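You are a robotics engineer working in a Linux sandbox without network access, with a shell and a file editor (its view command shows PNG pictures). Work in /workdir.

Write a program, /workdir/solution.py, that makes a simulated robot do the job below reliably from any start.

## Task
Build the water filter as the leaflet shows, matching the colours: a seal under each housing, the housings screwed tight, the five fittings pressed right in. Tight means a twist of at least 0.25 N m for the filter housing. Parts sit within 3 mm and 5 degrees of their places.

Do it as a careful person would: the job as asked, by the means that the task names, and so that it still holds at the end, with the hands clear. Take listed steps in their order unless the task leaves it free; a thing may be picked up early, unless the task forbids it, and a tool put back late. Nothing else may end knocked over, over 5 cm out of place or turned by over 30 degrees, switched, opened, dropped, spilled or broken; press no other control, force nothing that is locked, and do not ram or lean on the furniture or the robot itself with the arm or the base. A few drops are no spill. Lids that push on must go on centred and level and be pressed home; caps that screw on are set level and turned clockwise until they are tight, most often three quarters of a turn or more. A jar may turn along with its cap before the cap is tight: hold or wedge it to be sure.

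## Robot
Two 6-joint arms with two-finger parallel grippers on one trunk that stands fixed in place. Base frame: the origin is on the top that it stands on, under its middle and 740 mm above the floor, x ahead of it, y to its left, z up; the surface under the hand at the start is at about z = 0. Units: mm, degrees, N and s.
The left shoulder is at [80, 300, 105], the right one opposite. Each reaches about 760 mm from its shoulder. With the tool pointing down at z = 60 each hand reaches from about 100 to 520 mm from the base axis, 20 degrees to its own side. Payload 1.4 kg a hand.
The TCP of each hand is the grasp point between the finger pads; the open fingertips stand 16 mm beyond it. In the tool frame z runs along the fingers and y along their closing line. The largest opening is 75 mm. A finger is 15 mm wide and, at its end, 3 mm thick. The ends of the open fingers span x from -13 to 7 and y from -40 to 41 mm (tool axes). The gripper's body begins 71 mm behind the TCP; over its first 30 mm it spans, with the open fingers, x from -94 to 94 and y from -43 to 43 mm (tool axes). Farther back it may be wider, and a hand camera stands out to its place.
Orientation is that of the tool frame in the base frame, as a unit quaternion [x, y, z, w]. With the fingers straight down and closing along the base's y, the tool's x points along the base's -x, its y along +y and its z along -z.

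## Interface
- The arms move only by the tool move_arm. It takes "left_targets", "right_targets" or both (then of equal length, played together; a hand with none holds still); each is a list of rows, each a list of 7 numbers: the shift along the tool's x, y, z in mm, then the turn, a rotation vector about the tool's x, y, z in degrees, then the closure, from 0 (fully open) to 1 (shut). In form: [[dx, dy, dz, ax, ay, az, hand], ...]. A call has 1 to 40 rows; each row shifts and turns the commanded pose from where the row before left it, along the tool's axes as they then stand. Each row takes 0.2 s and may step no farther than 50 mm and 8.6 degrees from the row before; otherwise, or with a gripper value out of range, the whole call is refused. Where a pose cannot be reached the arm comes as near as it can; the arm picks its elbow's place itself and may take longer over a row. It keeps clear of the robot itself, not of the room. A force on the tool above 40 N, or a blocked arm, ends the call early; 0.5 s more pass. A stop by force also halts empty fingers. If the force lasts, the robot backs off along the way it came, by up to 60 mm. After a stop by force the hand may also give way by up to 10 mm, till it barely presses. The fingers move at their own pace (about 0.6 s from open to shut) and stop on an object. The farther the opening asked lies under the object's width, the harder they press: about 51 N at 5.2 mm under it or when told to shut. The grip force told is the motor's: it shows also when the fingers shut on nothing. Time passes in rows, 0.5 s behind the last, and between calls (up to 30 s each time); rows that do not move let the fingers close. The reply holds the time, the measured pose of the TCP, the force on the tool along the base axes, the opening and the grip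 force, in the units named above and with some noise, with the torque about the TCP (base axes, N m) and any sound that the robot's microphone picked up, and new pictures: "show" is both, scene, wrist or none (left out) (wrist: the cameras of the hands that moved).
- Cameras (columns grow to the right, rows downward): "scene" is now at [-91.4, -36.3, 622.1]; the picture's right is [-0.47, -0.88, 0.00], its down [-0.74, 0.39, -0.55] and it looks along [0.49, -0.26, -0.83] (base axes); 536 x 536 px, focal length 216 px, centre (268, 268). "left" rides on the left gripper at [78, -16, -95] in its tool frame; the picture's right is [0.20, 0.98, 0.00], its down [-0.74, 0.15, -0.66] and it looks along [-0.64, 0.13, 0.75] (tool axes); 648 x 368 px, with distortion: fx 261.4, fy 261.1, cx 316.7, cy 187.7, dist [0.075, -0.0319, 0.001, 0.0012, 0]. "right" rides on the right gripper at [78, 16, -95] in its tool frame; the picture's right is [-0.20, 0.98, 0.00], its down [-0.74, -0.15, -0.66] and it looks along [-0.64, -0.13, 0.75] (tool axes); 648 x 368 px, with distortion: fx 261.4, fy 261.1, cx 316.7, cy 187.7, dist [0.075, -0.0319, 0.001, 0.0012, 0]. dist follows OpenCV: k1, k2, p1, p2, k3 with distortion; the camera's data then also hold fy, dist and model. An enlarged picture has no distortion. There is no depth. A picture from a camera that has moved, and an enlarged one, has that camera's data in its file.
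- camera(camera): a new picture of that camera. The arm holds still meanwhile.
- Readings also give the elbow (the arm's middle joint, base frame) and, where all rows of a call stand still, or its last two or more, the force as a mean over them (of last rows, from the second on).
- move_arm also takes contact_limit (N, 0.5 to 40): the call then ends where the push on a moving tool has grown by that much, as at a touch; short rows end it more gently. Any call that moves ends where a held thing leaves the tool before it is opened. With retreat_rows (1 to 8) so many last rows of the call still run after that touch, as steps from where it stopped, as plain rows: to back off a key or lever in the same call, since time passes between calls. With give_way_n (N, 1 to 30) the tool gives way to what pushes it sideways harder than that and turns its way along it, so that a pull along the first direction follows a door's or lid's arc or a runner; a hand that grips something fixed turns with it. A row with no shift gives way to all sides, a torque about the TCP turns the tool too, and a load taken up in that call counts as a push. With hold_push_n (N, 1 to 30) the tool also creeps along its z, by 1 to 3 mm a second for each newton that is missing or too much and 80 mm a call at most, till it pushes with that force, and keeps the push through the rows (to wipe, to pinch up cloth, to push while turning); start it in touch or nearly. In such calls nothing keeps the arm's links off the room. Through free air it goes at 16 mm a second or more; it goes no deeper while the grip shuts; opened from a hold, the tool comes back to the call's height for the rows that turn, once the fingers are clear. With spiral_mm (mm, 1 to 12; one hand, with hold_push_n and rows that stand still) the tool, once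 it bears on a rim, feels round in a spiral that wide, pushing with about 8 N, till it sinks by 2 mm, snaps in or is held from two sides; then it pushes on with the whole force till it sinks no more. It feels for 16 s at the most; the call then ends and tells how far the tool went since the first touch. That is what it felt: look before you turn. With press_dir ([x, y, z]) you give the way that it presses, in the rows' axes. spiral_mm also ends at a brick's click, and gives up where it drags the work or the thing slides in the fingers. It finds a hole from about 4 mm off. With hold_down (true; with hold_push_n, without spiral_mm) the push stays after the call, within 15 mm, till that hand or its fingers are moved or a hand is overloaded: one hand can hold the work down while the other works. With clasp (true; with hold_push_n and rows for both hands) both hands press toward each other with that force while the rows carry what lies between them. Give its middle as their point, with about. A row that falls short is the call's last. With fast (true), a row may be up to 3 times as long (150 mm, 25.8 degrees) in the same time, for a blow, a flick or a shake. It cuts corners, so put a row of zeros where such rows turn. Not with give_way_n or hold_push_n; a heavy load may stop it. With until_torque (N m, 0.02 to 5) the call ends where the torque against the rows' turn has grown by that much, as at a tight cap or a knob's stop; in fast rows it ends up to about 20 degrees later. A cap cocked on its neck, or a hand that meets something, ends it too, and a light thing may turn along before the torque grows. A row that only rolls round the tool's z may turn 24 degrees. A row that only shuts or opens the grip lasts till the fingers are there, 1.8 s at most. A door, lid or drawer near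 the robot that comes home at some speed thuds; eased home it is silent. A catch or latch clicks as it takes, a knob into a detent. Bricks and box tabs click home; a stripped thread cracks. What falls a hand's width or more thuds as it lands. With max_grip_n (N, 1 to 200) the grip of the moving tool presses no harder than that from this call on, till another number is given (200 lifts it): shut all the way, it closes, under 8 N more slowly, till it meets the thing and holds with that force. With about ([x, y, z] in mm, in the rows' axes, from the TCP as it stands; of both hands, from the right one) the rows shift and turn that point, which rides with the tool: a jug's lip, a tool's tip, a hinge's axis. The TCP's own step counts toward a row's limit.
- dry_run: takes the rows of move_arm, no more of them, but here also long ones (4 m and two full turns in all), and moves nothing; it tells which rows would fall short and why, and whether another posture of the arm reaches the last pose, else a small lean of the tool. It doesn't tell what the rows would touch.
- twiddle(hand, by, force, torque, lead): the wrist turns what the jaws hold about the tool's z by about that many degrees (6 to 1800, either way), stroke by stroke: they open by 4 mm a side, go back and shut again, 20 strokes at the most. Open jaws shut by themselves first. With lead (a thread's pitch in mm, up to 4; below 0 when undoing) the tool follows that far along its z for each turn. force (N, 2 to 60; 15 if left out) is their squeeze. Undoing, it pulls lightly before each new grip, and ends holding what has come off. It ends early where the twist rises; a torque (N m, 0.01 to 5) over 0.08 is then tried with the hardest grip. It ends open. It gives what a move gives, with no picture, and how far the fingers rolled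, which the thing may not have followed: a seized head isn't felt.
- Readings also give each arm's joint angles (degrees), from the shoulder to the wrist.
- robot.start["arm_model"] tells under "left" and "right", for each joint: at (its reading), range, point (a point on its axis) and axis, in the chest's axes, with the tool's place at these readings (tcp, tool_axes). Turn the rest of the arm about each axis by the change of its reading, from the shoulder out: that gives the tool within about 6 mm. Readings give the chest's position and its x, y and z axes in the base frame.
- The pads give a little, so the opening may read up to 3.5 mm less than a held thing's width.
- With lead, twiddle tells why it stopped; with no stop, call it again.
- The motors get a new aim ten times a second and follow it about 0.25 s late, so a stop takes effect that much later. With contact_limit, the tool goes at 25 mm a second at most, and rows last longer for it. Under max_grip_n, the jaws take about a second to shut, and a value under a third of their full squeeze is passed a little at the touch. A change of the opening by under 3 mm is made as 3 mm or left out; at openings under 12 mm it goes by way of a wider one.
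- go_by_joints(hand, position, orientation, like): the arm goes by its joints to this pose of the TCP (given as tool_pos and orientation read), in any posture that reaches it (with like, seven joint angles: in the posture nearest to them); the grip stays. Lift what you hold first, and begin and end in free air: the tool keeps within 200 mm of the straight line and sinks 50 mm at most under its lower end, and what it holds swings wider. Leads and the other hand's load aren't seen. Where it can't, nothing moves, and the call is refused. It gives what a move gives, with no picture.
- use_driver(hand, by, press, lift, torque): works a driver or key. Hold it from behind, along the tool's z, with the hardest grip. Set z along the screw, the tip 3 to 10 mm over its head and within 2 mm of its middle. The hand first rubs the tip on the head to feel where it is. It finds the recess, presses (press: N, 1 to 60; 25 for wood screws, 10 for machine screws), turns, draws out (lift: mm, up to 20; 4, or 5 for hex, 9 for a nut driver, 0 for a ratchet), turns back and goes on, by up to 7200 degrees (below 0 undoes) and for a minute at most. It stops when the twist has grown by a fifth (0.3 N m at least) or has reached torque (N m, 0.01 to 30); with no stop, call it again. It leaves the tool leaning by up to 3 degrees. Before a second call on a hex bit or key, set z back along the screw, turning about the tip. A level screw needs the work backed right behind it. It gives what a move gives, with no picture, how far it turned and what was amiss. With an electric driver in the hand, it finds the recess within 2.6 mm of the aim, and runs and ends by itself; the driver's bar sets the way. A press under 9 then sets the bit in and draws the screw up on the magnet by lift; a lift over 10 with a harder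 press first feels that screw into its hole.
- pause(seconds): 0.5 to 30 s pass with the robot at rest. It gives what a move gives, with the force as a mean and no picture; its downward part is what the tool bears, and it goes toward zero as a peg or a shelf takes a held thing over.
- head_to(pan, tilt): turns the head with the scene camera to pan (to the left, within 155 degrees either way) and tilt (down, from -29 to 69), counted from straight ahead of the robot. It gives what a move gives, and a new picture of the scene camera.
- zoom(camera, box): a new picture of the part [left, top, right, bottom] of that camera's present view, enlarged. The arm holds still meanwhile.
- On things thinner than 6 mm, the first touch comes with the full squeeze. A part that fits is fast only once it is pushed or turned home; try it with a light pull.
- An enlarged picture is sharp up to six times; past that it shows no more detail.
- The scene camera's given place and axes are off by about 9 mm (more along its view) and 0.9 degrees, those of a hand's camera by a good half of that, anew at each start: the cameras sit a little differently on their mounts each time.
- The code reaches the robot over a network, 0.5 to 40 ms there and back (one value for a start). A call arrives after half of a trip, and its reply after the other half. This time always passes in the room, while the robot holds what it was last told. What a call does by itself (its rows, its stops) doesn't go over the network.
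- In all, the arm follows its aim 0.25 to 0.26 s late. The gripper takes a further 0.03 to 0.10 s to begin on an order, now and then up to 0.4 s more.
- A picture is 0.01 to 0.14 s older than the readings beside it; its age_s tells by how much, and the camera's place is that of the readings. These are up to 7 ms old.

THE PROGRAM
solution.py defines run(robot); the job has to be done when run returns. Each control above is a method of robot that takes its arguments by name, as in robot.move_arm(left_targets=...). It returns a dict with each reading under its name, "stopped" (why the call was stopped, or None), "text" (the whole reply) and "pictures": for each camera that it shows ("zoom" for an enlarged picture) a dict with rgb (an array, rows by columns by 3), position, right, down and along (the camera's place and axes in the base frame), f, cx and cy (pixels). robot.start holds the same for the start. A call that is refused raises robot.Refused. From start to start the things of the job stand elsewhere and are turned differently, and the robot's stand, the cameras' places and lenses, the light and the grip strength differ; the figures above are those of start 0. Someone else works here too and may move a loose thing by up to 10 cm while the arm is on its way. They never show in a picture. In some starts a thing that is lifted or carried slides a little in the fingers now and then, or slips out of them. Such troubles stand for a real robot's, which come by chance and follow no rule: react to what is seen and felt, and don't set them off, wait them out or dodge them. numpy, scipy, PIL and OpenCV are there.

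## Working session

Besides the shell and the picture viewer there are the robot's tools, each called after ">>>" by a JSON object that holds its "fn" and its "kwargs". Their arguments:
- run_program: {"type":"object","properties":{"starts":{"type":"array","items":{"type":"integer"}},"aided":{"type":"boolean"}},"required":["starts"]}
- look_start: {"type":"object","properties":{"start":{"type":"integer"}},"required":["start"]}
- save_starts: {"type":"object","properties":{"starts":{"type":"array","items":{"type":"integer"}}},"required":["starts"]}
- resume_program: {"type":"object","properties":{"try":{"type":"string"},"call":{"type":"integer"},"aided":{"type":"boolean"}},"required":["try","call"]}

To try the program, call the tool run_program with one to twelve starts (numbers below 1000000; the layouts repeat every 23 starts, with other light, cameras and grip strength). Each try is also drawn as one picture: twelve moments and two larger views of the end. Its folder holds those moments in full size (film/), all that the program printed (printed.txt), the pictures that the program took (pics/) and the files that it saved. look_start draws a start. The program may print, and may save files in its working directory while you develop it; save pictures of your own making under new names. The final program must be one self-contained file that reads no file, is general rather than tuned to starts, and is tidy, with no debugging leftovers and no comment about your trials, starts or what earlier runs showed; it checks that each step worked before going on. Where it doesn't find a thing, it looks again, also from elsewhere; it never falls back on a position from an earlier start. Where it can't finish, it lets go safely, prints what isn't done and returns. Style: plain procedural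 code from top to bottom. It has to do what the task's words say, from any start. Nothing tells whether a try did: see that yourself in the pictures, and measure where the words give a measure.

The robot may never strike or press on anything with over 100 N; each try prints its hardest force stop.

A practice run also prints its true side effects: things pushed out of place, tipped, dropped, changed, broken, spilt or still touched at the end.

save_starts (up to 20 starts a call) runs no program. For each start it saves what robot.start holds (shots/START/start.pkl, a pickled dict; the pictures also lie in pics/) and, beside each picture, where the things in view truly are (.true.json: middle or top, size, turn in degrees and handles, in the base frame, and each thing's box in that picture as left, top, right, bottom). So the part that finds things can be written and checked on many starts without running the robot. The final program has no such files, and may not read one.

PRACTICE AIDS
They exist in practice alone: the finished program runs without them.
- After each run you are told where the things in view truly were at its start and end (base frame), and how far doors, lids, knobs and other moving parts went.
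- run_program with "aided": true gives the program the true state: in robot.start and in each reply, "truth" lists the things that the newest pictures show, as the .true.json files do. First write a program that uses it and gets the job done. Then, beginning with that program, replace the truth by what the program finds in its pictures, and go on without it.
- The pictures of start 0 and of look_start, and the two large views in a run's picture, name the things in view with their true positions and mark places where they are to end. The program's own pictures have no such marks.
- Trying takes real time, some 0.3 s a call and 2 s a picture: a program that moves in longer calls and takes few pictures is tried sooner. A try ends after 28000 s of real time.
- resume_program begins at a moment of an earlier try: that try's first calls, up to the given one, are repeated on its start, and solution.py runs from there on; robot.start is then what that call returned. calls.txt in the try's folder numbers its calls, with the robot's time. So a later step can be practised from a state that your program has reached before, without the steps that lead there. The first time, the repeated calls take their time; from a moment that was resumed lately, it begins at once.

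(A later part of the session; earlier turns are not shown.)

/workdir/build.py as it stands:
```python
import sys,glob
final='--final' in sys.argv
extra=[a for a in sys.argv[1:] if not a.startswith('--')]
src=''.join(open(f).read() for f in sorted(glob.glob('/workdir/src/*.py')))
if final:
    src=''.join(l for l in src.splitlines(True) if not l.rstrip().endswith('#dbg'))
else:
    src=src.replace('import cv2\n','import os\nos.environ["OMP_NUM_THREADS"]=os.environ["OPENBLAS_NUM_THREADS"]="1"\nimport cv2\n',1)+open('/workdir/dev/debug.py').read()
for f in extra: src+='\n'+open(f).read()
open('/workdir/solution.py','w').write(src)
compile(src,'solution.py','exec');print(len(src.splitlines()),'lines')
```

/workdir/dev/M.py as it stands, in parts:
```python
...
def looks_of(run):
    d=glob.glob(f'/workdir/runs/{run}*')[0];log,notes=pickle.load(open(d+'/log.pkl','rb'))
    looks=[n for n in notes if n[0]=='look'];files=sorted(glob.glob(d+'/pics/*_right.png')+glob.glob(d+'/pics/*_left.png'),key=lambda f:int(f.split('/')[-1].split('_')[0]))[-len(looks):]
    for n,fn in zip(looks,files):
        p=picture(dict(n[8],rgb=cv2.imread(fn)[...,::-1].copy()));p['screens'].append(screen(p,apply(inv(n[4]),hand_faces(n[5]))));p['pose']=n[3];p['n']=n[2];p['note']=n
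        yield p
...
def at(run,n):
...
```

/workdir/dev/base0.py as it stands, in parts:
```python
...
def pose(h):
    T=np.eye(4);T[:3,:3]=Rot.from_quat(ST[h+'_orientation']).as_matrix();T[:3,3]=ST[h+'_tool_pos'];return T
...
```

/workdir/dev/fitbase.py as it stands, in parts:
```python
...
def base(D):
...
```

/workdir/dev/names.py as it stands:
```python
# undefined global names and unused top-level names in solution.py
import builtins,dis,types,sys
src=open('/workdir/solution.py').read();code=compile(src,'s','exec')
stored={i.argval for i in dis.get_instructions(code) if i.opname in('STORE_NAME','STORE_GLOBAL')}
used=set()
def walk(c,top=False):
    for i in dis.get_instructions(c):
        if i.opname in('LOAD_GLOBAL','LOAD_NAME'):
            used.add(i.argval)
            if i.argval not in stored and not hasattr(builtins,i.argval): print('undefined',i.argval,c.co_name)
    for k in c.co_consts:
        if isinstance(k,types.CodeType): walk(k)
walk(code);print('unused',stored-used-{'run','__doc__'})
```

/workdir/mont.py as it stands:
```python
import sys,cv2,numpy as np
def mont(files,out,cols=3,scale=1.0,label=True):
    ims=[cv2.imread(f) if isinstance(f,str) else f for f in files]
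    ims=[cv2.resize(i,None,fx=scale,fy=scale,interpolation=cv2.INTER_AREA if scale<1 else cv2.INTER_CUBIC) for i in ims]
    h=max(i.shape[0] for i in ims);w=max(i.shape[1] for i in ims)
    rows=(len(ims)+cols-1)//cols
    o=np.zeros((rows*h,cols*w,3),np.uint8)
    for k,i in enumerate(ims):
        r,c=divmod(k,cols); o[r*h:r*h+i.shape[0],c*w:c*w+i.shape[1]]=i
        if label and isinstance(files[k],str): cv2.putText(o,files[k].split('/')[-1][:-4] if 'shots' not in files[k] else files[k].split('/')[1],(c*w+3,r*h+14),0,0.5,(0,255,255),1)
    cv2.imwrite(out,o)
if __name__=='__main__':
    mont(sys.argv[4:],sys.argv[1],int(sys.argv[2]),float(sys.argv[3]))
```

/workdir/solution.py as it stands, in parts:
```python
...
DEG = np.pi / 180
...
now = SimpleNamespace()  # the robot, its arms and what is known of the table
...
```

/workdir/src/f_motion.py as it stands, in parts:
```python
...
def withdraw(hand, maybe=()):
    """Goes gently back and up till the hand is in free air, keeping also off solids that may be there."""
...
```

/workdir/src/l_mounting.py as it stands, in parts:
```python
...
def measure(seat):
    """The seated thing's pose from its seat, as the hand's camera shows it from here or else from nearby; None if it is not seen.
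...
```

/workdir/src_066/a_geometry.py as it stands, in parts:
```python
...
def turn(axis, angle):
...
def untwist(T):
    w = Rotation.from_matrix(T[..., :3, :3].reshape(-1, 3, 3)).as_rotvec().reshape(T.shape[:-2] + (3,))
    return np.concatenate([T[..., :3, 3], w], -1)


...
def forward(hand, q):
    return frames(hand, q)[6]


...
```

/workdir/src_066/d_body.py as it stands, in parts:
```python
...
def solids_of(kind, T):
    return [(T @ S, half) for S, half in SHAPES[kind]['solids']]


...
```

```bash
cd /workdir && sed -n 1,246p src/j_search.py | grep -v "#dbg"
```

```text
# ---------------------------------------------------------------- finding things again

def squared(grasp, T):
    """The pose in the hand nearest to T that the flat pads leave to a thing that is gripped across its axis."""
    T = twist([0, 0, 0, *np.cross(T[:3, 2], unit(T[:3, 2] * [1, 0, 1]))]) @ T
    return shift(0, inv(grasp.tool)[1, 3] - T[1, 3], 0) @ T


def sight_held(hand, p):
    """Finds the held thing in its hand's picture, where it may have slid, and tells whether it is still there."""
    arm = now.arms[hand]
    kind, view, down = arm.held.kind, inv(arm.eye), -arm.tool[2, :3] * [1, 0, 1]
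    m, small, loose = SHAPES[kind], kind in SOCKETS and kind != 'spout', kind == 'seal' or arm.grasp.odd
    spread = ((3, 3, 2, 8, 8, 8) if loose else (2, 1, 2, 1.5, 1.5, 2) if small
              else (5, .7, 5, 1, 8, 1) if kind == 'spout' else (3, 1, 3, 2, 6, 2))

    def fit(guess, handicap):
        prior = belief(guess, inv(guess)[:3, 3], spread, m['round'] or kind == 'spout')
        T, score, _ = track(m, view @ guess, p, [6, 4, 2.5, 1.5, 1, .6][small:5 + (kind == 'spout')], prior)
        return score - handicap, T

    def jogged(T):
        return twist(RNG.normal(0, [1.5, 0, 2, 0, 4 * DEG, 0])) @ T @ turn(2, RNG.normal(0, 5 * DEG))

    was = arm.in_hand if loose else squared(arm.grasp, arm.in_hand)
    fits = best_first([fit(was @ turn(2, spin * DEG), spin / 1000) for spin in ((0, 20, 40) if kind == 'knob' else (0,))])
    if fits[0][0] < (.36 if small else .55):
        fits += [fit(shift(*slide * down) @ turn(1, tilt * DEG) @ was @ turn(2, swing * DEG), .2 if small else .08)
                 for slide in (-7, 0, 7, 14, 21) for tilt in (-12, 0, 12) for swing in ((-15, 0, 15) if kind == 'spout' else (0,))]
    if not loose and arm.opening > 3 and best_first(fits)[0][0] < .28:  # it may have swung right round between the pads
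        fits += [fit(shift(0, 0, 5) @ turn(1, angle * DEG) @ shift(*-apply(was, (0, 0, along)) * [1, 0, 1]) @ was, .2)
                 for angle in range(0, 360, 15) for along in np.linspace(.08, .92, 5) * m['dots'][:, 2].max()]
    for _ in range(12 * (kind == 'spout')):
        fits.append(fit(jogged(squared(arm.grasp, arm.eye @ best_first(fits)[0][1])), .015))
    score, T = best_first(fits)[0]
    if arm.opening > 3 and score > .28:
        arm.in_hand = arm.eye @ T
    return arm.opening > (3 if score > .28 else max(3, .7 * arm.width))


def move_base(T):
    for thing in now.things:
        if thing.seat:
            thing.pose = T @ inv(now.base) @ thing.pose
    now.base = T


def forget(thing, spot):
    now.things = [it for it in now.things if it is not thing]
    now.hints.append((thing.kind, spot, 110))
    now.stale = True


def review(p, but=None):
    """Notices tall loose things that are no longer where they were."""
    for thing in things_of('housing', *NECKS):
        if thing is not but and not thing.seat and thing.pose is not None:
            shown, share = agreement(p, thing.kind, thing.pose)
            if shown > .6 and share < .2:
                forget(thing, middle(thing))


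def observe(hand, but=None):
    """A hand picture with all that is known entered in it, but for one thing; 'base' is the base's pose as it shows it."""
    arm, p = now.arms[hand], look(hand)
    if arm.held:
        p['held'] = sight_held(hand, p)
        account_for(p, arm.held.kind, arm.tool @ arm.in_hand)
    for thing in now.things:
        if thing is not but and thing.pose is not None:
            account_for(p, thing.kind, thing.pose)
    T, score, info = sight_base(p, 1)
    p['base'], p['base seen'] = p['pose'] @ T if score > .35 else now.base, score > .35
    moved = untwist(inv(now.base) @ p['base'])
    doubt = np.diag(np.linalg.inv(info[np.ix_([0, 1, 5], [0, 1, 5])] + 1e-6 * np.eye(3))) ** .5 / [.5, .5, .25 * DEG]
    trusty = score > .5 and doubt.max() < 1 and size(arm.force) < 7 and size(p['base'][:3, 3] - p['pose'][:3, 3]) < 330
    if trusty and (size(moved[:2]) > 4 or abs(moved[5]) > 1.5 * DEG):
        move_base(levelled(p['base']))
    p['base shown'] = agreement(p, 'base', now.base)[0]
    account_for(p, 'base', p['base'])
    review(p, but)
    return p


def rested(m, T):
    """The pose T, tilted into a way of resting on the table if it is nearly in one."""
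    ups = m['rests'][:, 2, :3]
    if m['round']:
        ups = np.c_[size(ups[:, :2])[:, None] * unit(T[2, :2]), ups[:, 2]]
    up, centre = T[:3, :3] @ ups[(ups @ T[2, :3]).argmax()], apply(T, m['centre'])
    near = up[2] > np.cos((5 if m['round'] else 11) * DEG)
    return shift(*centre) @ twist([0, 0, 0, *np.cross(up, UP) * near]) @ shift(*-centre) @ T


def refit(p, thing, T):
    """Fits a thing again from the pose T, also nearer and farther, as the hand may be lower or higher than it is thought to be.

    Gives a score in which the colours count too, the pose as it is seen, and how far that lies above where the thing rests.
    """
    kind, m, points = thing.kind, SHAPES[thing.kind], apply(T, SHAPES[thing.kind]['fine'])
    floor = max(points[:, 2].min(), 0) * (gaps(points, np.zeros(len(points)), obstacles('right', [thing])).min() < 5)
    T = settle(kind, T, p, [10, 6, 4], (20, 20, 1.5, 2, 2, 90))[1]
    ray, tilt = apply(T, m['centre']) - p['pose'][:3, 3], 8 if abs(m['rests'][:, 2, 2] - T[2, 2]).min() > .03 else 2
    fits = [settle(kind, shift(*ray * rise / min(ray[2], -60)) @ T, p, [4, 2.5, 1.5, 1], (20, 20, 2.5, tilt, tilt, 90))
            for rise in (0, -12, -6, 6)[:1 if kind == 'spout' else 4]]
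    score, T = best_first([(score - .004 * abs(S - T)[2, 3], S) for score, S in fits])[0]
    score += .3 * (agreement(p, kind, T)[1] - .5) + dial_bonus(p, kind, T)
    score -= np.clip(1.5 * (.97 - coverage(p, kind, T)), 0, .2) if kind == 'bung' else 0
    T = T if floor > 3 else rested(m, T)
    error = apply(T, m['fine'])[:, 2].min() - floor
    return score - (max(abs(error) - 3, 0) / 20) ** 2, T, error


def either_way(thing):
    """The ways in which a thing can rest where it is, pointing as it does or the opposite way."""
    m, yaw = SHAPES[thing.kind], np.arctan2(thing.pose[1, 2], thing.pose[0, 2])
    floor = max(apply(thing.pose, m['corners'])[:, 2].min(), 0)
    poses = [turn(2, yaw + more) @ raised(rest, floor) for more in (0, np.pi) for rest in m['rests']]
    return [shift(*(apply(thing.pose, m['anchor']) - apply(T, m['anchor'])) * [1, 1, 0]) @ T for T in poses]


def resight(p, thing, enough):
    """Finds a loose thing again in a picture, where it was or near there; tells whether it did so with enough of a score."""
    kind = thing.kind
    score, T, error = refit(p, thing, thing.pose)
    score -= .2 * (kind == 'spout')
    for fits in candidates(kind, p, middle(thing), 130):
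        near = [S for other, S in best_first(fits) if other > max(.25, score - .4) and plausible(kind, S, thing)
                and (score < .4 and kind not in missing() or size(apply(S, SHAPES[kind]['centre']) - middle(thing)) < 40)]
        for other, S, height in (refit(p, thing, S) for S in near[:3] + (either_way(thing) if kind == 'bung' else [])):
            if other - .05 > score:
                score, T, error = other - .05, S, height
        if score > SURE + .1:
            break
    if score > enough:
        along = T[:3, 2] @ thing.pose[:3, 2]
        thing.pose, thing.error = raised(T @ END_FOR_END if kind == 'housing' and along < 0 else T, -error), error
        if kind == 'housing':
            thing.doubtful = thing.doubtful or abs(along) < .8
            check_ends(dict(p, pose=raised(p['pose'], -error)), thing)
    return score > enough


def tells_turn(thing, cameras):
    """Whether cameras at these poses show a seated thing whole, and from where its turn can be told, if that matters."""
    m, local = SHAPES[thing.kind], inv(cameras) @ thing.pose
    x, y, z = np.moveaxis(local[..., :3, :3] @ m['dots'].T + local[..., :3, 3:], -2, 0)
    framed = ((abs(x) < 1.1 * z) & (y > -.66 * z) & (y < .3 * z))[..., m['dots'][:, 2] > 24].all(-1)
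    return framed & (abs(unit(inv(local)[..., :3, 3] - m['dots'].max(0) * UP)[..., 0]) < .75) | m['round'] | (not thing.seat)


def stand_off(hand, thing):
    """Brings a hand's camera to where it sees a thing well, this hand's if it can; gives that hand."""
    near, spot = 120 + SHAPES[thing.kind]['reach'] / 2, apply(thing.pose, SHAPES[thing.kind]['dots'].mean(0))
    for far, steep in ((near + 110, 55), (near + 200, 75)):
        for viewer in sorted(hands(), key=lambda other: other != hand):
            choice = viewpoints(viewer, spot, near, far, steep * DEG, 25)
            choice = choice[tells_turn(thing, forward(viewer, choice) @ now.arms[viewer].eye)]
            if len(choice) and attempt(travel, viewer, choice[abs(size((choice - now.arms[viewer].q) * SWEEP) - 160).argmin()]):
                return viewer
    return hand


def relocate(hand, thing):
    """Finds a loose thing again from here or else from nearby, or gives it up for lost; tells whether it was found."""
    if resight(observe(hand, thing), thing, CLEAR - .12 * (thing.kind == 'spout')):
        return True
    if resight(observe(stand_off(hand, thing), thing), thing, .42):
        return True
    forget(thing, middle(thing))
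    return False


def look_into(thing):
    """Looks at one end of a housing, to tell its mouth from its bottom."""
    options = [(abs(unit((forward(hand, q) @ now.arms[hand].eye)[:3, 3] - middle(thing)) @ thing.pose[:3, 2]), hand, q)
               for hand in hands() for q in viewpoints(hand, middle(thing), 190, 300, 60 * DEG, 45)]
    for _, hand, q in sorted(options, key=lambda option: -option[0] - RNG.uniform(0, .1))[:3]:
        if thing.doubtful and attempt(travel, hand, q) and not relocate(hand, thing):
            break
    thing.doubtful = False


def overview(p):
    """Enters the robot and all that is known into a scene picture."""
    p['pose'] = now.scene['pose']
    mask_robot(p)
    account_for(p, 'base', now.base)
    for thing in now.things:
        account_for(p, thing.kind, thing.pose)
    return p


def rescan():
    """Parks the arms and goes over the table again with the scene camera."""
    for hand in SIDE:
        park(hand)
    find_things(overview(mosaic()), now.base[:3, 3], 520)
    now.stale = False


def in_sight(camera, spots, tops):
    """How well a hand's camera at this pose shows each of the spots, given the heights of what stands on the table."""
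    x, y, z = apply(inv(camera), spots).T
    shown = (abs(x) < z) & (y > -.6 * z) & (y < .25 * z)
    for height in (20, 28, 45, 70, 100, 135):
        point = spots + (camera[:3, 3] - spots) * (height - spots[:, 2:]) / (camera[2, 3] - spots[:, 2:])
        i, j = np.clip((point - CELLS[0, 0])[:, :2] / CELL + .5, 0, np.array(tops.shape) - 1).astype(int).T
        shown &= tops[i, j] < height
    return shown * np.clip((480 - size(spots - camera[:3, 3])) / 240, 0, 1)


def search(views):
    """Looks for the missing things with the hands' cameras, where they are likeliest to be."""
    tops, solids = np.zeros(CELLS.shape[:2]), obstacles('right')
    for height in (4, 20, 28, 45, 70, 100, 135):
        tops[np.min([distance(solid, CELLS + [0, 0, height]) for solid in solids], 0) < 0] = height
    x, y = CELLS[..., 0], CELLS[..., 1]
    spaced = (x % 20 == 0) & (y % 20 == 0) & (x > 20) & (y > now.wall) & (y < 300) & (now.fields[0][2] > 0) & (tops < 40)
    spots = CELLS[spaced] + (tops[spaced, None] + 8) * UP
    usual, left = (.06 + now.unseen[spaced] + (now.fields[1][2][spaced] < 9)) * (tops[spaced] == 0) + .02, np.ones(len(spots))
    for _ in range(views):
        if not missing():
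            break
        hope = left * (usual + sum(np.exp(-(size(spots - spot) / radius) ** 2) * 3000 / radius ** 1.7
                                   for kind, spot, radius in now.hints if kind in missing()))
        options = [(hand, q, in_sight(forward(hand, q) @ now.arms[hand].eye, spots, tops))
                   for spot in RNG.choice(spots, 5, p=hope / hope.sum()) for hand in hands()
                   for q in viewpoints(hand, spot, 170, 340, 55 * DEG, 45)[:25]]
        if options:
            hand, q, shown = max(options, key=lambda option: option[2] @ hope)
            left *= 1 - .85 * shown
            if attempt(travel, hand, q):
                find_things(observe(hand), forward(hand, q)[:3, 3], 420)
    now.hints = [hint for hint in now.hints if hint[0] in missing()]
    map_room(now.scene)
```

```bash
cd /workdir && cat > /tmp/t.py <<'E'
exec(open('/workdir/dev/M.py').read())
run='066_start109'
at(run,781)
seat=now.seats[0];th=seat.thing
th.pose=now.base@seat.pose@turn(2,76*DEG)
P=[p for p in looks_of(run) if p['n']==782][0]
look=lambda hand: P
stand_off=lambda h,t:h
t=time.time();f=measure(seat);print(untwist(f)*[1,1,1,57,57,57],time.time()-t)
s=[x for x in now.things if x.kind=='bung'][0].seat
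print(untwist(measure(s)))
s=[x for x in now.things if x.kind=='housing'][0].seat
print(measure(s))
# the way out with the lagging solids
at(run,790);seat=now.seats[0];th=seat.thing
th.pose=now.base@seat.pose@turn(2,100*DEG)
lag=[solid for share in (0,.5) for solid in solids_of(th.kind,th.pose@turn(2,-share*27*DEG))]
th.pose=th.pose@turn(2,-27*DEG)
drive=lambda hand,path,*a,**k:print(forward(hand,np.array(path))[:,:3,3])
now.arms['right'].closure=1-42/75
withdraw('right',lag)
E
python /tmp/t.py && python build.py && python dev/names.py
```

```text
  measured 781 0.47 base 0.68 [-0.   -0.14  1.61 -0.65  0.39 76.55] True
[-0.   -0.14  1.61 -0.65  0.39 76.55] 0.5892984867095947
  measured 781 0.00 base 0.33 [   0.      0.     -0.     -0.      0.   -169.17] True
  measured 781 0.00 base 0.34 [   0.      0.     -0.     -0.      0.   -169.17] True
  measured 781 0.00 base 0.34 [   0.      0.     -0.     -0.      0.   -169.17] True
  measured 781 0.00 base 0.34 [   0.      0.     -0.     -0.      0.   -169.17] True
Traceback (most recent call last):
  File "/tmp/t.py", line 11, in <module>
    print(untwist(measure(s)))
          ~~~~~~~^^^^^^^^^^^^
  File "/workdir/src/a_geometry.py", line 87, in untwist
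    w = Rotation.from_matrix(T[..., :3, :3].reshape(-1, 3, 3)).as_rotvec().reshape(T.shape[:-2] + (3,))
                             ~^^^^^^^^^^^^^
TypeError: 'NoneType' object is not subscriptable
```

```bash
cd /workdir && sed -i 's/^print(untwist(measure(s)))/print(measure(s))/' /tmp/t.py && python /tmp/t.py | tail -22 && python build.py && python dev/names.py
```

```text
  measured 781 0.47 base 0.68 [-0.   -0.14  1.61 -0.65  0.39 76.55] True
[-0.   -0.14  1.61 -0.65  0.39 76.55] 0.5923945903778076
  measured 781 0.00 base 0.33 [   0.      0.     -0.     -0.      0.   -169.17] True
  measured 781 0.00 base 0.34 [   0.      0.     -0.     -0.      0.   -169.17] True
  measured 781 0.00 base 0.34 [   0.      0.     -0.     -0.      0.   -169.17] True
  measured 781 0.00 base 0.34 [   0.      0.     -0.     -0.      0.   -169.17] True
None
  measured 781 0.00 base 0.34 [-0.    0.   -0.    0.   -0.   97.92] True
  measured 781 0.00 base 0.34 [-0.    0.   -0.    0.   -0.   97.92] True
  measured 781 0.00 base 0.34 [-0.    0.   -0.    0.   -0.   97.92] True
  measured 781 0.00 base 0.34 [-0.    0.   -0.    0.   -0.   97.92] True
None
[[ 171.33 -433.26   77.44]
 [ 157.39 -436.97   84.48]
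 [ 144.73 -440.35   97.01]
 [ 129.29 -443.86  115.01]]
2562 lines
unused {'restore'}
```

```bash
cd /workdir && cp -r src src_067 && ls -d runs/* | tail -2; df -h /workdir | tail -1
```

```text
runs/066_start119
runs/066_start120
/dev/vda        252G   36G   46G  45% /
```

>>> {"fn": "run_program", "kwargs": {"starts": [121,122,123,124,125,126,127,128,129,130,131,132]}}

```text
start 121: the program ran to its end; ended at 1984 s after 875 calls; force stops 0; side effects: none; picture: runs/067_start121/film.png
truly, at the start (base frame, mm): filter base middle [300.0, -82.0, 27.0], turned -92.0 degrees; seal ring middle [432.0, -42.0, 19.0], turned 88.0 degrees; sediment cartridge middle [176.0, -150.0, 48.0], turned 89.0 degrees; seal ring middle [430.0, -129.0, 19.0], turned 88.0 degrees; carbon cartridge middle [137.0, 150.0, 48.0], turned 60.0 degrees; seal ring middle [428.0, -216.0, 19.0], turned 88.0 degrees; resin cartridge middle [163.0, -215.0, 48.0], turned 52.0 degrees; filter housing middle [157.0, 34.0, 53.0], turned 96.0 degrees; filter housing middle [299.0, 161.0, 28.0], turned 63.0 degrees; filter housing middle [479.0, 109.0, 28.0], turned -146.0 degrees; inlet elbow middle [512.0, -207.0, 8.0], turned 10.0 degrees; drain bung middle [584.0, -369.0, 11.0], turned -78.0 degrees; tap knob middle [487.0, -332.0, 15.0], turned 71.0 degrees; pilot nozzle middle [398.0, 300.0, 38.0], turned 90.0 degrees; flame probe middle [398.0, 258.0, 38.0], turned 90.0 degrees; spark plug middle [398.0, 342.0, 38.0], turned 90.0 degrees
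truly, at the end (base frame, mm): filter base middle [300.0, -82.0, 27.0], turned -92.0 degrees; seal ring middle [328.0, -169.0, 32.0], turned -163.0 degrees; sediment cartridge middle [333.0, 5.0, 78.0], turned -112.0 degrees; seal ring middle [333.0, 4.0, 32.0], turned -76.0 degrees; carbon cartridge middle [330.0, -83.0, 78.0], turned 54.0 degrees; seal ring middle [330.0, -83.0, 32.0], turned -133.0 degrees; resin cartridge middle [328.0, -170.0, 78.0], turned -36.0 degrees; filter housing middle [333.0, 4.0, 88.0], turned 58.0 degrees; filter housing middle [328.0, -170.0, 88.0], turned -142.0 degrees; filter housing middle [330.0, -83.0, 88.0], turned -178.0 degrees; inlet elbow middle [250.0, 28.0, 54.0], turned -92.0 degrees; pressure gauge middle [256.0, -27.0, 52.0], turned -159.0 degrees; drain bung middle [254.0, -81.0, 49.0], turned 177.0 degrees; tap knob middle [252.0, -134.0, 52.0], turned 58.0 degrees; swan spout middle [223.0, -189.0, 101.0], turned -91.0 degrees
 calls 875 cpu 317

start 122: the program ran to its end; ended at 2101 s after 965 calls; force stops 0; side effects: none; picture: runs/067_start122/film.png
truly, at the start (base frame, mm): filter base middle [290.0, -123.0, 27.0], turned -89.0 degrees; seal ring middle [468.0, 9.0, 19.0], turned 90.0 degrees; sediment cartridge middle [151.0, -32.0, 48.0], turned -78.0 degrees; seal ring middle [468.0, -78.0, 19.0], turned 90.0 degrees; carbon cartridge middle [89.0, -5.0, 48.0], turned 149.0 degrees; seal ring middle [469.0, -165.0, 19.0], turned 90.0 degrees; resin cartridge middle [330.0, 87.0, 48.0], turned 114.0 degrees; filter housing middle [154.0, 157.0, 28.0], turned 16.0 degrees; filter housing middle [292.0, 187.0, 28.0], turned 175.0 degrees; filter housing middle [425.0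, 132.0, 28.0], turned -90.0 degrees; inlet elbow middle [486.0, -290.0, 8.0], turned -68.0 degrees; pressure gauge middle [532.0, -360.0, 19.0], turned -109.0 degrees; drain bung middle [126.0, -217.0, 11.0], turned 13.0 degrees; tap knob middle [311.0, -418.0, 15.0], turned -7.0 degrees; swan spout middle [232.0, -358.0, 75.0], turned -92.0 degrees; pilot nozzle middle [398.0, 300.0, 38.0], turned 90.0 degrees
truly, at the end (base frame, mm): filter base middle [287.0, -124.0, 27.0], turned -88.0 degrees; seal ring middle [321.0, -209.0, 33.0], turned 82.0 degrees; sediment cartridge middle [315.0, -35.0, 78.0], turned -17.0 degrees; carbon cartridge middle [318.0, -123.0, 78.0], turned 69.0 degrees; resin cartridge middle [320.0, -210.0, 78.0], turned -162.0 degrees; filter housing middle [314.0, -36.0, 88.0], turned 66.0 degrees; filter housing middle [317.0, -123.0, 88.0], turned -171.0 degrees; filter housing middle [321.0, -210.0, 88.0], turned 87.0 degrees; inlet elbow middle [230.0, -18.0, 54.0], turned -89.0 degrees; pressure gauge middle [239.0, -72.0, 52.0], turned -50.0 degrees; drain bung middle [242.0, -126.0, 49.0], turned -165.0 degrees; tap knob middle [243.0, -179.0, 52.0], turned 94.0 degrees; swan spout middle [218.0, -235.0, 101.0], turned -89.0 degrees
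the right arm was stopped in row 8 (right hand): the held thing left the tool
the housing has slipped out
the right arm was stopped in row 6 (right hand): the held thing left the tool
the gauge has slipped out
the right arm could not reach a place
the base has moved
 calls 965 cpu 283

start 123: the program ran to its end; ended at 2832 s after 1115 calls; force stops 0; side effects: none; picture: runs/067_start123/film.png
truly, at the start (base frame, mm): filter base middle [218.0, -122.0, 27.0], turned 100.0 degrees; seal ring middle [416.0, -32.0, 19.0], turned 87.0 degrees; sediment cartridge middle [286.0, 68.0, 48.0], turned -26.0 degrees; seal ring middle [411.0, -118.0, 19.0], turned 87.0 degrees; carbon cartridge middle [376.0, 60.0, 48.0], turned 9.0 degrees; seal ring middle [406.0, -205.0, 19.0], turned 87.0 degrees; resin cartridge middle [464.0, 203.0, 48.0], turned 88.0 degrees; filter housing middle [197.0, 192.0, 28.0], turned 10.0 degrees; filter housing middle [313.0, 169.0, 28.0], turned -119.0 degrees; filter housing middle [450.0, 110.0, 53.0], turned 93.0 degrees; inlet elbow middle [510.0, -409.0, 8.0], turned -46.0 degrees; pressure gauge middle [358.0, -422.0, 19.0], turned 69.0 degrees; drain bung middle [341.0, -170.0, 11.0], turned 72.0 degrees; tap knob middle [425.0, -421.0, 15.0], turned 11.0 degrees; swan spout middle [258.0, -360.0, 75.0], turned -90.0 degrees; pilot nozzle middle [398.0, 300.0, 38.0], turned 90.0 degrees
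truly, at the end (base frame, mm): filter base middle [217.0, -122.0, 27.0], turned 100.0 degrees; sediment cartridge middle [203.0, -214.0, 78.0], turned -4.0 degrees; carbon cartridge middle [187.0, -127.0, 78.0], turned 6.0 degrees; resin cartridge middle [172.0, -42.0, 78.0], turned -67.0 degrees; filter housing middle [203.0, -213.0, 88.0], turned -116.0 degrees; filter housing middle [187.0, -128.0, 88.0], turned -56.0 degrees; filter housing middle [172.0, -42.0, 88.0], turned -4.0 degrees; inlet elbow middle [289.0, -219.0, 54.0], turned 101.0 degrees; pressure gauge middle [272.0, -167.0, 52.0], turned -14.0 degrees; drain bung middle [262.0, -114.0, 50.0], turned 49.0 degrees; tap knob middle [253.0, -61.0, 52.0], turned -49.0 degrees; swan spout middle [269.0, -1.0, 101.0], turned 102.0 degrees
a place is out of reach
the elbow is not in its socket
the fingers missed the elbow
 calls 1115 cpu 655

start 124: the program ran to its end; ended at 2039 s after 893 calls; force stops 0; side effects: none; picture: runs/067_start124/film.png
truly, at the start (base frame, mm): filter base middle [293.0, -165.0, 27.0], turned -90.0 degrees; seal ring middle [426.0, -78.0, 19.0], turned 90.0 degrees; sediment cartridge middle [502.0, 168.0, 48.0], turned 16.0 degrees; seal ring middle [426.0, -165.0, 19.0], turned 90.0 degrees; carbon cartridge middle [478.0, 18.0, 48.0], turned -82.0 degrees; seal ring middle [426.0, -252.0, 19.0], turned 90.0 degrees; resin cartridge middle [135.0, -63.0, 48.0], turned 61.0 degrees; filter housing middle [246.0, 99.0, 28.0], turned 23.0 degrees; filter housing middle [412.0, 10.0, 28.0], turned 90.0 degrees; filter housing middle [428.0, 109.0, 53.0], turned 100.0 degrees; inlet elbow middle [207.0, -339.0, 8.0], turned -61.0 degrees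; pressure gauge middle [493.0, -314.0, 19.0], turned -64.0 degrees; drain bung middle [514.0, -150.0, 11.0], turned -80.0 degrees; tap knob middle [505.0, -236.0, 15.0], turned 68.0 degrees; swan spout middle [276.0, -427.0, 75.0], turned -99.0 degrees; spark plug middle [398.0, 292.0, 38.0], turned 90.0 degrees
truly, at the end (base frame, mm): filter base middle [293.0, -165.0, 27.0], turned -90.0 degrees; sediment cartridge middle [323.0, -77.0, 78.0], turned -8.0 degrees; carbon cartridge middle [322.0, -165.0, 78.0], turned -136.0 degrees; seal ring middle [323.0, -251.0, 33.0], turned -153.0 degrees; resin cartridge middle [323.0, -251.0, 78.0], turned 54.0 degrees; filter housing middle [323.0, -252.0, 88.0], turned 79.0 degrees; filter housing middle [323.0, -165.0, 88.0], turned 25.0 degrees; filter housing middle [323.0, -78.0, 88.0], turned 47.0 degrees; inlet elbow middle [239.0, -57.0, 54.0], turned -91.0 degrees; pressure gauge middle [247.0, -111.0, 52.0], turned -28.0 degrees; drain bung middle [247.0, -165.0, 49.0], turned -179.0 degrees; tap knob middle [247.0, -218.0, 53.0], turned 151.0 degrees; swan spout middle [220.0, -273.0, 101.0], turned -89.0 degrees
the housing has caught on the cartridge
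the housing has to be brought in anew
 calls 893 cpu 251

start 125: the program ran to its end; ended at 5767 s after 1617 calls; force stops 0; side effects: none; picture: runs/067_start125/film.png
truly, at the start (base frame, mm): filter base middle [307.0, -318.0, 27.0], turned -91.0 degrees; seal ring middle [447.0, -247.0, 19.0], turned 88.0 degrees; sediment cartridge middle [127.0, -211.0, 48.0], turned -133.0 degrees; seal ring middle [444.0, -334.0, 19.0], turned 88.0 degrees; carbon cartridge middle [190.0, -273.0, 48.0], turned 178.0 degrees; seal ring middle [441.0, -420.0, 19.0], turned 88.0 degrees; resin cartridge middle [316.0, -138.0, 48.0], turned -44.0 degrees; filter housing middle [124.0, -78.0, 28.0], turned -121.0 degrees; filter housing middle [295.0, -21.0, 28.0], turned -12.0 degrees; filter housing middle [474.0, -24.0, 28.0], turned -7.0 degrees; inlet elbow middle [362.0, -621.0, 8.0], turned 164.0 degrees; pressure gauge middle [536.0, -610.0, 19.0], turned -98.0 degrees; drain bung middle [156.0, -506.0, 11.0], turned -8.0 degrees; tap knob middle [192.0, -452.0, 15.0], turned -51.0 degrees; swan spout middle [258.0, -560.0, 75.0], turned -90.0 degrees; jet manifold middle [430.0, 300.0, 13.0], turned -90.0 degrees
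truly, at the end (base frame, mm): filter base middle [254.0, -357.0, 27.0], turned -102.0 degrees; seal ring middle [301.0, -278.0, 32.0], turned 27.0 degrees; sediment cartridge middle [302.0, -278.0, 78.0], turned -175.0 degrees; seal ring middle [283.0, -363.0, 33.0], turned 153.0 degrees; carbon cartridge middle [283.0, -363.0, 78.0], turned -113.0 degrees; resin cartridge middle [266.0, -448.0, 78.0], turned -90.0 degrees; filter housing middle [266.0, -448.0, 88.0], turned -131.0 degrees; filter housing middle [301.0, -278.0, 88.0], turned 113.0 degrees; filter housing middle [283.0, -363.0, 88.0], turned -4.0 degrees; inlet elbow middle [223.0, -240.0, 54.0], turned -103.0 degrees; pressure gauge middle [220.0, -295.0, 52.0], turned 153.0 degrees; drain bung middle [209.0, -348.0, 49.0], turned -102.0 degrees; tap knob middle [151.0, -460.0, 15.0], turned -162.0 degrees; swan spout middle [260.0, -597.0, 75.0], turned -78.0 degrees
the right arm was stopped in row 15 (right hand): the held thing left the tool
the seal has slipped out
the base is not to be seen
the housing has to be brought in anew
something is in the way of the housing
the housing has to be brought in anew
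Not done: the spout at the grey seat
 calls 1617 cpu 2455

start 126: the program ran to its end; ended at 1897 s after 873 calls; force stops 1, the hardest at 40 N; side effects: none; picture: runs/067_start126/film.png
truly, at the start (base frame, mm): filter base middle [273.0, -119.0, 27.0], turned 86.0 degrees; seal ring middle [421.0, -11.0, 19.0], turned 90.0 degrees; sediment cartridge middle [141.0, -137.0, 48.0], turned -39.0 degrees; seal ring middle [421.0, -98.0, 19.0], turned 90.0 degrees; carbon cartridge middle [461.0, 101.0, 48.0], turned 177.0 degrees; seal ring middle [421.0, -185.0, 19.0], turned 90.0 degrees; resin cartridge middle [501.0, -54.0, 48.0], turned 35.0 degrees; filter housing middle [109.0, 77.0, 28.0], turned 64.0 degrees; filter housing middle [257.0, 160.0, 53.0], turned 115.0 degrees; filter housing middle [365.0, 129.0, 28.0], turned 110.0 degrees; inlet elbow middle [392.0, -412.0, 8.0], turned 39.0 degrees; pressure gauge middle [500.0, -272.0, 19.0], turned -32.0 degrees; drain bung middle [498.0, -179.0, 11.0], turned 47.0 degrees; tap knob middle [559.0, -389.0, 15.0], turned 50.0 degrees; swan spout middle [258.0, -360.0, 75.0], turned -90.0 degrees; pilot nozzle middle [398.0, 300.0, 38.0], turned 90.0 degrees
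truly, at the end (base frame, mm): filter base middle [273.0, -119.0, 27.0], turned 85.0 degrees; sediment cartridge middle [236.0, -203.0, 78.0], turned -144.0 degrees; carbon cartridge middle [242.0, -116.0, 78.0], turned 89.0 degrees; resin cartridge middle [250.0, -30.0, 78.0], turned 60.0 degrees; filter housing middle [243.0, -116.0, 88.0], turned 168.0 degrees; filter housing middle [250.0, -30.0, 88.0], turned 101.0 degrees; filter housing middle [236.0, -203.0, 88.0], turned -119.0 degrees; inlet elbow middle [318.0, -231.0, 54.0], turned 86.0 degrees; pressure gauge middle [314.0, -176.0, 52.0], turned 79.0 degrees; drain bung middle [319.0, -122.0, 49.0], turned 70.0 degrees; tap knob middle [323.0, -69.0, 52.0], turned -51.0 degrees; swan spout middle [354.0, -17.0, 101.0], turned 86.0 degrees
the right arm was stopped in row 3 (right hand): the held thing left the tool
the right arm was stopped in row 3 (right hand): the held thing left the tool
the base is not to be seen
the left arm was stopped in row 1 (left hand): the force on the tool passed its limit at 40 N (the readings are from after the stop)
 calls 873 cpu 220

start 127: the program ran to its end; ended at 2677 s after 1233 calls; force stops 0; side effects: none; picture: runs/067_start127/film.png
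truly, at the start (base frame, mm): filter base middle [298.0, -150.0, 27.0], turned -93.0 degrees; seal ring middle [426.0, -78.0, 19.0], turned 90.0 degrees; sediment cartridge middle [506.0, 73.0, 48.0], turned 111.0 degrees; seal ring middle [426.0, -165.0, 19.0], turned 90.0 degrees; carbon cartridge middle [265.0, 59.0, 48.0], turned 130.0 degrees; seal ring middle [426.0, -252.0, 19.0], turned 90.0 degrees; resin cartridge middle [112.0, -155.0, 48.0], turned 12.0 degrees; filter housing middle [126.0, -33.0, 28.0], turned 165.0 degrees; filter housing middle [430.0, 46.0, 28.0], turned 95.0 degrees; filter housing middle [544.0, 155.0, 28.0], turned -162.0 degrees; inlet elbow middle [426.0, -429.0, 8.0], turned 69.0 degrees; pressure gauge middle [495.0, -274.0, 19.0], turned -99.0 degrees; drain bung middle [190.0, -197.0, 11.0], turned 71.0 degrees; tap knob middle [503.0, -179.0, 15.0], turned -128.0 degrees; spark plug middle [398.0, 292.0, 38.0], turned 90.0 degrees; pilot nozzle middle [398.0, 250.0, 38.0], turned 90.0 degrees
truly, at the end (base frame, mm): filter base middle [297.0, -150.0, 27.0], turned -92.0 degrees; seal ring middle [331.0, -65.0, 32.0], turned 104.0 degrees; sediment cartridge middle [331.0, -64.0, 78.0], turned 77.0 degrees; carbon cartridge middle [327.0, -152.0, 78.0], turned -120.0 degrees; resin cartridge middle [323.0, -238.0, 78.0], turned -25.0 degrees; filter housing middle [324.0, -238.0, 88.0], turned -122.0 degrees; filter housing middle [327.0, -151.0, 88.0], turned -138.0 degrees; filter housing middle [331.0, -64.0, 88.0], turned 177.0 degrees; inlet elbow middle [249.0, -40.0, 54.0], turned -93.0 degrees; pressure gauge middle [254.0, -94.0, 52.0], turned -72.0 degrees; drain bung middle [251.0, -148.0, 50.0], turned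 139.0 degrees; tap knob middle [249.0, -202.0, 52.0], turned -110.0 degrees; swan spout middle [218.0, -256.0, 101.0], turned -91.0 degrees
the left arm could not reach a place
the right arm could not reach a place
the knob is not in its socket
the knob is not pressed home
the knob is not in its socket
the knob does not sit right
 calls 1233 cpu 365

start 128: the program ran to its end; ended at 2334 s after 1054 calls; force stops 0; side effects: none; picture: runs/067_start128/film.png
truly, at the start (base frame, mm): filter base middle [215.0, -94.0, 27.0], turned 178.0 degrees; seal ring middle [436.0, -13.0, 19.0], turned 91.0 degrees; sediment cartridge middle [398.0, 71.0, 48.0], turned -138.0 degrees; seal ring middle [438.0, -100.0, 19.0], turned 91.0 degrees; carbon cartridge middle [494.0, 102.0, 48.0], turned -139.0 degrees; seal ring middle [440.0, -187.0, 19.0], turned 91.0 degrees; resin cartridge middle [324.0, 68.0, 48.0], turned 56.0 degrees; filter housing middle [119.0, 154.0, 28.0], turned -145.0 degrees; filter housing middle [239.0, 65.0, 53.0], turned 121.0 degrees; filter housing middle [501.0, 190.0, 28.0], turned 22.0 degrees; inlet elbow middle [322.0, -409.0, 8.0], turned 10.0 degrees; pressure gauge middle [173.0, -274.0, 19.0], turned -111.0 degrees; drain bung middle [390.0, -404.0, 11.0], turned 36.0 degrees; tap knob middle [463.0, -425.0, 15.0], turned -38.0 degrees; swan spout middle [286.0, -355.0, 75.0], turned -84.0 degrees; pilot nozzle middle [398.0, 300.0, 38.0], turned 90.0 degrees
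truly, at the end (base frame, mm): filter base middle [215.0, -94.0, 27.0], turned 178.0 degrees; seal ring middle [127.0, -120.0, 32.0], turned -134.0 degrees; sediment cartridge middle [300.0, -126.0, 78.0], turned 133.0 degrees; seal ring middle [214.0, -123.0, 32.0], turned -38.0 degrees; carbon cartridge middle [214.0, -124.0, 78.0], turned -175.0 degrees; seal ring middle [302.0, -127.0, 32.0], turned -36.0 degrees; resin cartridge middle [127.0, -120.0, 78.0], turned 151.0 degrees; filter housing middle [214.0, -124.0, 88.0], turned -161.0 degrees; filter housing middle [301.0, -126.0, 88.0], turned 31.0 degrees; filter housing middle [127.0, -121.0, 88.0], turned 100.0 degrees; inlet elbow middle [325.0, -44.0, 54.0], turned 179.0 degrees; pressure gauge middle [271.0, -49.0, 52.0], turned 47.0 degrees; drain bung middle [217.0, -48.0, 49.0], turned 19.0 degrees; tap knob middle [162.0, -46.0, 52.0], turned -19.0 degrees; swan spout middle [109.0, -16.0, 101.0], turned 179.0 degrees
the right arm was stopped in row 8 (right hand): the held thing left the tool
the seal has slipped out
a place is out of reach
something is in the way of the black
the black has to be brought in anew
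the black has slid in the fingers
 calls 1054 cpu 329

start 129: the program ran to its end; ended at 1976 s after 909 calls; force stops 0; side effects: none; picture: runs/067_start129/film.png
truly, at the start (base frame, mm): filter base middle [303.0, -120.0, 27.0], turned -88.0 degrees; seal ring middle [449.0, -57.0, 19.0], turned 92.0 degrees; sediment cartridge middle [511.0, 216.0, 48.0], turned -23.0 degrees; seal ring middle [452.0, -144.0, 19.0], turned 92.0 degrees; carbon cartridge middle [398.0, 120.0, 48.0], turned 88.0 degrees; seal ring middle [454.0, -231.0, 19.0], turned 92.0 degrees; resin cartridge middle [101.0, 124.0, 48.0], turned -78.0 degrees; filter housing middle [262.0, 88.0, 28.0], turned -35.0 degrees; filter housing middle [285.0, 179.0, 28.0], turned 174.0 degrees; filter housing middle [492.0, 95.0, 28.0], turned 89.0 degrees; inlet elbow middle [167.0, -295.0, 8.0], turned 179.0 degrees; pressure gauge middle [147.0, -42.0, 19.0], turned 142.0 degrees; drain bung middle [149.0, -208.0, 11.0], turned 130.0 degrees; tap knob middle [238.0, -311.0, 15.0], turned -7.0 degrees; swan spout middle [270.0, -362.0, 75.0], turned -96.0 degrees; pilot nozzle middle [398.0, 300.0, 38.0], turned 90.0 degrees
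truly, at the end (base frame, mm): filter base middle [303.0, -120.0, 27.0], turned -88.0 degrees; seal ring middle [329.0, -32.0, 32.0], turned 79.0 degrees; sediment cartridge middle [330.0, -32.0, 78.0], turned -111.0 degrees; carbon cartridge middle [333.0, -118.0, 78.0], turned 94.0 degrees; resin cartridge middle [337.0, -207.0, 78.0], turned -153.0 degrees; filter housing middle [333.0, -119.0, 88.0], turned 75.0 degrees; filter housing middle [336.0, -206.0, 88.0], turned -117.0 degrees; filter housing middle [330.0, -32.0, 88.0], turned 66.0 degrees; inlet elbow middle [246.0, -14.0, 54.0], turned -88.0 degrees; pressure gauge middle [255.0, -68.0, 52.0], turned 28.0 degrees; drain bung middle [257.0, -122.0, 50.0], turned -168.0 degrees; tap knob middle [259.0, -176.0, 52.0], turned 167.0 degrees; swan spout middle [234.0, -231.0, 101.0], turned -87.0 degrees
the housing has slid in the fingers
the housing has to be brought in anew
the right hand did not get to its place
the right hand did not get to its place
the housing has caught on the cartridge
the housing has to be brought in anew
 calls 909 cpu 229

start 130: the program ran to its end; ended at 1079 s after 388 calls; force stops 0; side effects: none; picture: runs/067_start130/film.png
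truly, at the start (base frame, mm): filter base middle [293.0, -115.0, 27.0], turned -90.0 degrees; seal ring middle [428.0, -34.0, 19.0], turned 87.0 degrees; sediment cartridge middle [165.0, 54.0, 48.0], turned -97.0 degrees; seal ring middle [423.0, -120.0, 19.0], turned 87.0 degrees; carbon cartridge middle [105.0, -11.0, 48.0], turned -17.0 degrees; seal ring middle [417.0, -207.0, 19.0], turned 87.0 degrees; resin cartridge middle [122.0, -114.0, 48.0], turned -163.0 degrees; filter housing middle [261.0, 174.0, 28.0], turned 69.0 degrees; filter housing middle [373.0, 93.0, 28.0], turned -178.0 degrees; filter housing middle [489.0, 183.0, 28.0], turned -109.0 degrees; inlet elbow middle [176.0, -297.0, 8.0], turned -154.0 degrees; pressure gauge middle [441.0, -373.0, 27.0], turned 10.0 degrees; drain bung middle [185.0, -122.0, 11.0], turned -10.0 degrees; tap knob middle [502.0, -257.0, 15.0], turned -71.0 degrees; swan spout middle [231.0, -377.0, 75.0], turned -89.0 degrees; pilot nozzle middle [398.0, 300.0, 38.0], turned 90.0 degrees
truly, at the end (base frame, mm): filter base middle [291.0, -116.0, 27.0], turned -90.0 degrees; seal ring middle [320.0, -117.0, 33.0], turned -89.0 degrees; sediment cartridge middle [165.0, 54.0, 48.0], turned -97.0 degrees; seal ring middle [422.0, -121.0, 19.0], turned 87.0 degrees; carbon cartridge middle [105.0, -11.0, 48.0], turned -17.0 degrees; seal ring middle [321.0, -30.0, 33.0], turned 62.0 degrees; resin cartridge middle [122.0, -114.0, 48.0], turned -163.0 degrees; filter housing middle [261.0, 174.0, 28.0], turned 69.0 degrees; filter housing middle [373.0, 93.0, 28.0], turned -178.0 degrees; filter housing middle [489.0, 183.0, 28.0], turned -109.0 degrees; inlet elbow middle [176.0, -297.0, 8.0], turned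 -154.0 degrees; pressure gauge middle [441.0, -373.0, 27.0], turned 10.0 degrees; drain bung middle [185.0, -122.0, 11.0], turned -10.0 degrees; tap knob middle [502.0, -257.0, 15.0], turned -71.0 degrees; swan spout middle [231.0, -377.0, 75.0], turned -89.0 degrees
the right arm was stopped in row 5 (right hand): the held thing left the tool
the seal does not sit right
the right arm was stopped in row 1 (right hand): the held thing left the tool
the fingers missed the seal
the fingers missed the seal
the fingers missed the seal
Not done: the seal at the black seat
 calls 388 cpu 301

start 131: the program ran to its end; ended at 2441 s after 1074 calls; force stops 0; side effects: none; picture: runs/067_start131/film.png
truly, at the start (base frame, mm): filter base middle [299.0, -102.0, 27.0], turned -87.0 degrees; seal ring middle [426.0, -28.0, 19.0], turned 90.0 degrees; sediment cartridge middle [123.0, -70.0, 48.0], turned -106.0 degrees; seal ring middle [426.0, -115.0, 19.0], turned 90.0 degrees; carbon cartridge middle [493.0, -95.0, 48.0], turned -173.0 degrees; seal ring middle [426.0, -202.0, 19.0], turned 90.0 degrees; resin cartridge middle [440.0, 57.0, 48.0], turned -17.0 degrees; filter housing middle [170.0, 162.0, 28.0], turned 116.0 degrees; filter housing middle [303.0, 148.0, 28.0], turned -84.0 degrees; filter housing middle [494.0, 216.0, 28.0], turned 32.0 degrees; inlet elbow middle [497.0, -256.0, 8.0], turned -2.0 degrees; pressure gauge middle [401.0, -399.0, 19.0], turned -29.0 degrees; tap knob middle [466.0, -409.0, 15.0], turned -39.0 degrees; swan spout middle [268.0, -336.0, 75.0], turned -95.0 degrees; pilot nozzle middle [398.0, 300.0, 38.0], turned 90.0 degrees; flame probe middle [398.0, 258.0, 38.0], turned 90.0 degrees
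truly, at the end (base frame, mm): filter base middle [296.0, -103.0, 27.0], turned -89.0 degrees; seal ring middle [328.0, -189.0, 32.0], turned -117.0 degrees; sediment cartridge middle [324.0, -16.0, 78.0], turned 145.0 degrees; carbon cartridge middle [326.0, -103.0, 78.0], turned -177.0 degrees; resin cartridge middle [327.0, -189.0, 78.0], turned 79.0 degrees; filter housing middle [324.0, -16.0, 88.0], turned 176.0 degrees; filter housing middle [326.0, -103.0, 88.0], turned -149.0 degrees; filter housing middle [327.0, -189.0, 88.0], turned -14.0 degrees; inlet elbow middle [241.0, 4.0, 54.0], turned -89.0 degrees; pressure gauge middle [249.0, -50.0, 52.0], turned 69.0 degrees; drain bung middle [250.0, -104.0, 49.0], turned 122.0 degrees; tap knob middle [250.0, -157.0, 52.0], turned 138.0 degrees; swan spout middle [224.0, -212.0, 101.0], turned -89.0 degrees
something is in the way of the housing
the housing has to be brought in anew
the housing cannot be brought to its place
there is no clear way
there is no clear way
 calls 1074 cpu 330

start 132: the program ran to its end; ended at 2343 s after 968 calls; force stops 0; side effects: none; picture: runs/067_start132/film.png
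truly, at the start (base frame, mm): filter base middle [251.0, -321.0, 27.0], turned -90.0 degrees; seal ring middle [406.0, -244.0, 19.0], turned 90.0 degrees; sediment cartridge middle [309.0, -139.0, 48.0], turned 54.0 degrees; seal ring middle [406.0, -331.0, 19.0], turned 90.0 degrees; carbon cartridge middle [243.0, -85.0, 48.0], turned -174.0 degrees; seal ring middle [405.0, -418.0, 19.0], turned 90.0 degrees; resin cartridge middle [486.0, -28.0, 48.0], turned 80.0 degrees; filter housing middle [120.0, -129.0, 28.0], turned 21.0 degrees; filter housing middle [325.0, -24.0, 53.0], turned 93.0 degrees; filter housing middle [406.0, -29.0, 53.0], turned 80.0 degrees; inlet elbow middle [435.0, -609.0, 8.0], turned -5.0 degrees; pressure gauge middle [58.0, -428.0, 19.0], turned 107.0 degrees; drain bung middle [506.0, -437.0, 11.0], turned -103.0 degrees; tap knob middle [516.0, -576.0, 15.0], turned -139.0 degrees; swan spout middle [247.0, -561.0, 75.0], turned -91.0 degrees; seal board middle [406.0, -331.0, 9.0], turned -90.0 degrees
truly, at the end (base frame, mm): filter base middle [250.0, -321.0, 27.0], turned -90.0 degrees; seal ring middle [279.0, -408.0, 32.0], turned 1.0 degrees; sediment cartridge middle [280.0, -234.0, 78.0], turned 58.0 degrees; carbon cartridge middle [279.0, -322.0, 78.0], turned 134.0 degrees; resin cartridge middle [279.0, -409.0, 78.0], turned -1.0 degrees; filter housing middle [280.0, -322.0, 88.0], turned -143.0 degrees; filter housing middle [279.0, -409.0, 88.0], turned 73.0 degrees; filter housing middle [280.0, -235.0, 88.0], turned 70.0 degrees; inlet elbow middle [197.0, -213.0, 54.0], turned -92.0 degrees; pressure gauge middle [204.0, -267.0, 52.0], turned -74.0 degrees; drain bung middle [204.0, -321.0, 50.0],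 turned 94.0 degrees; tap knob middle [204.0, -375.0, 52.0], turned 134.0 degrees; swan spout middle [176.0, -429.0, 101.0], turned -91.0 degrees
 calls 968 cpu 519
```

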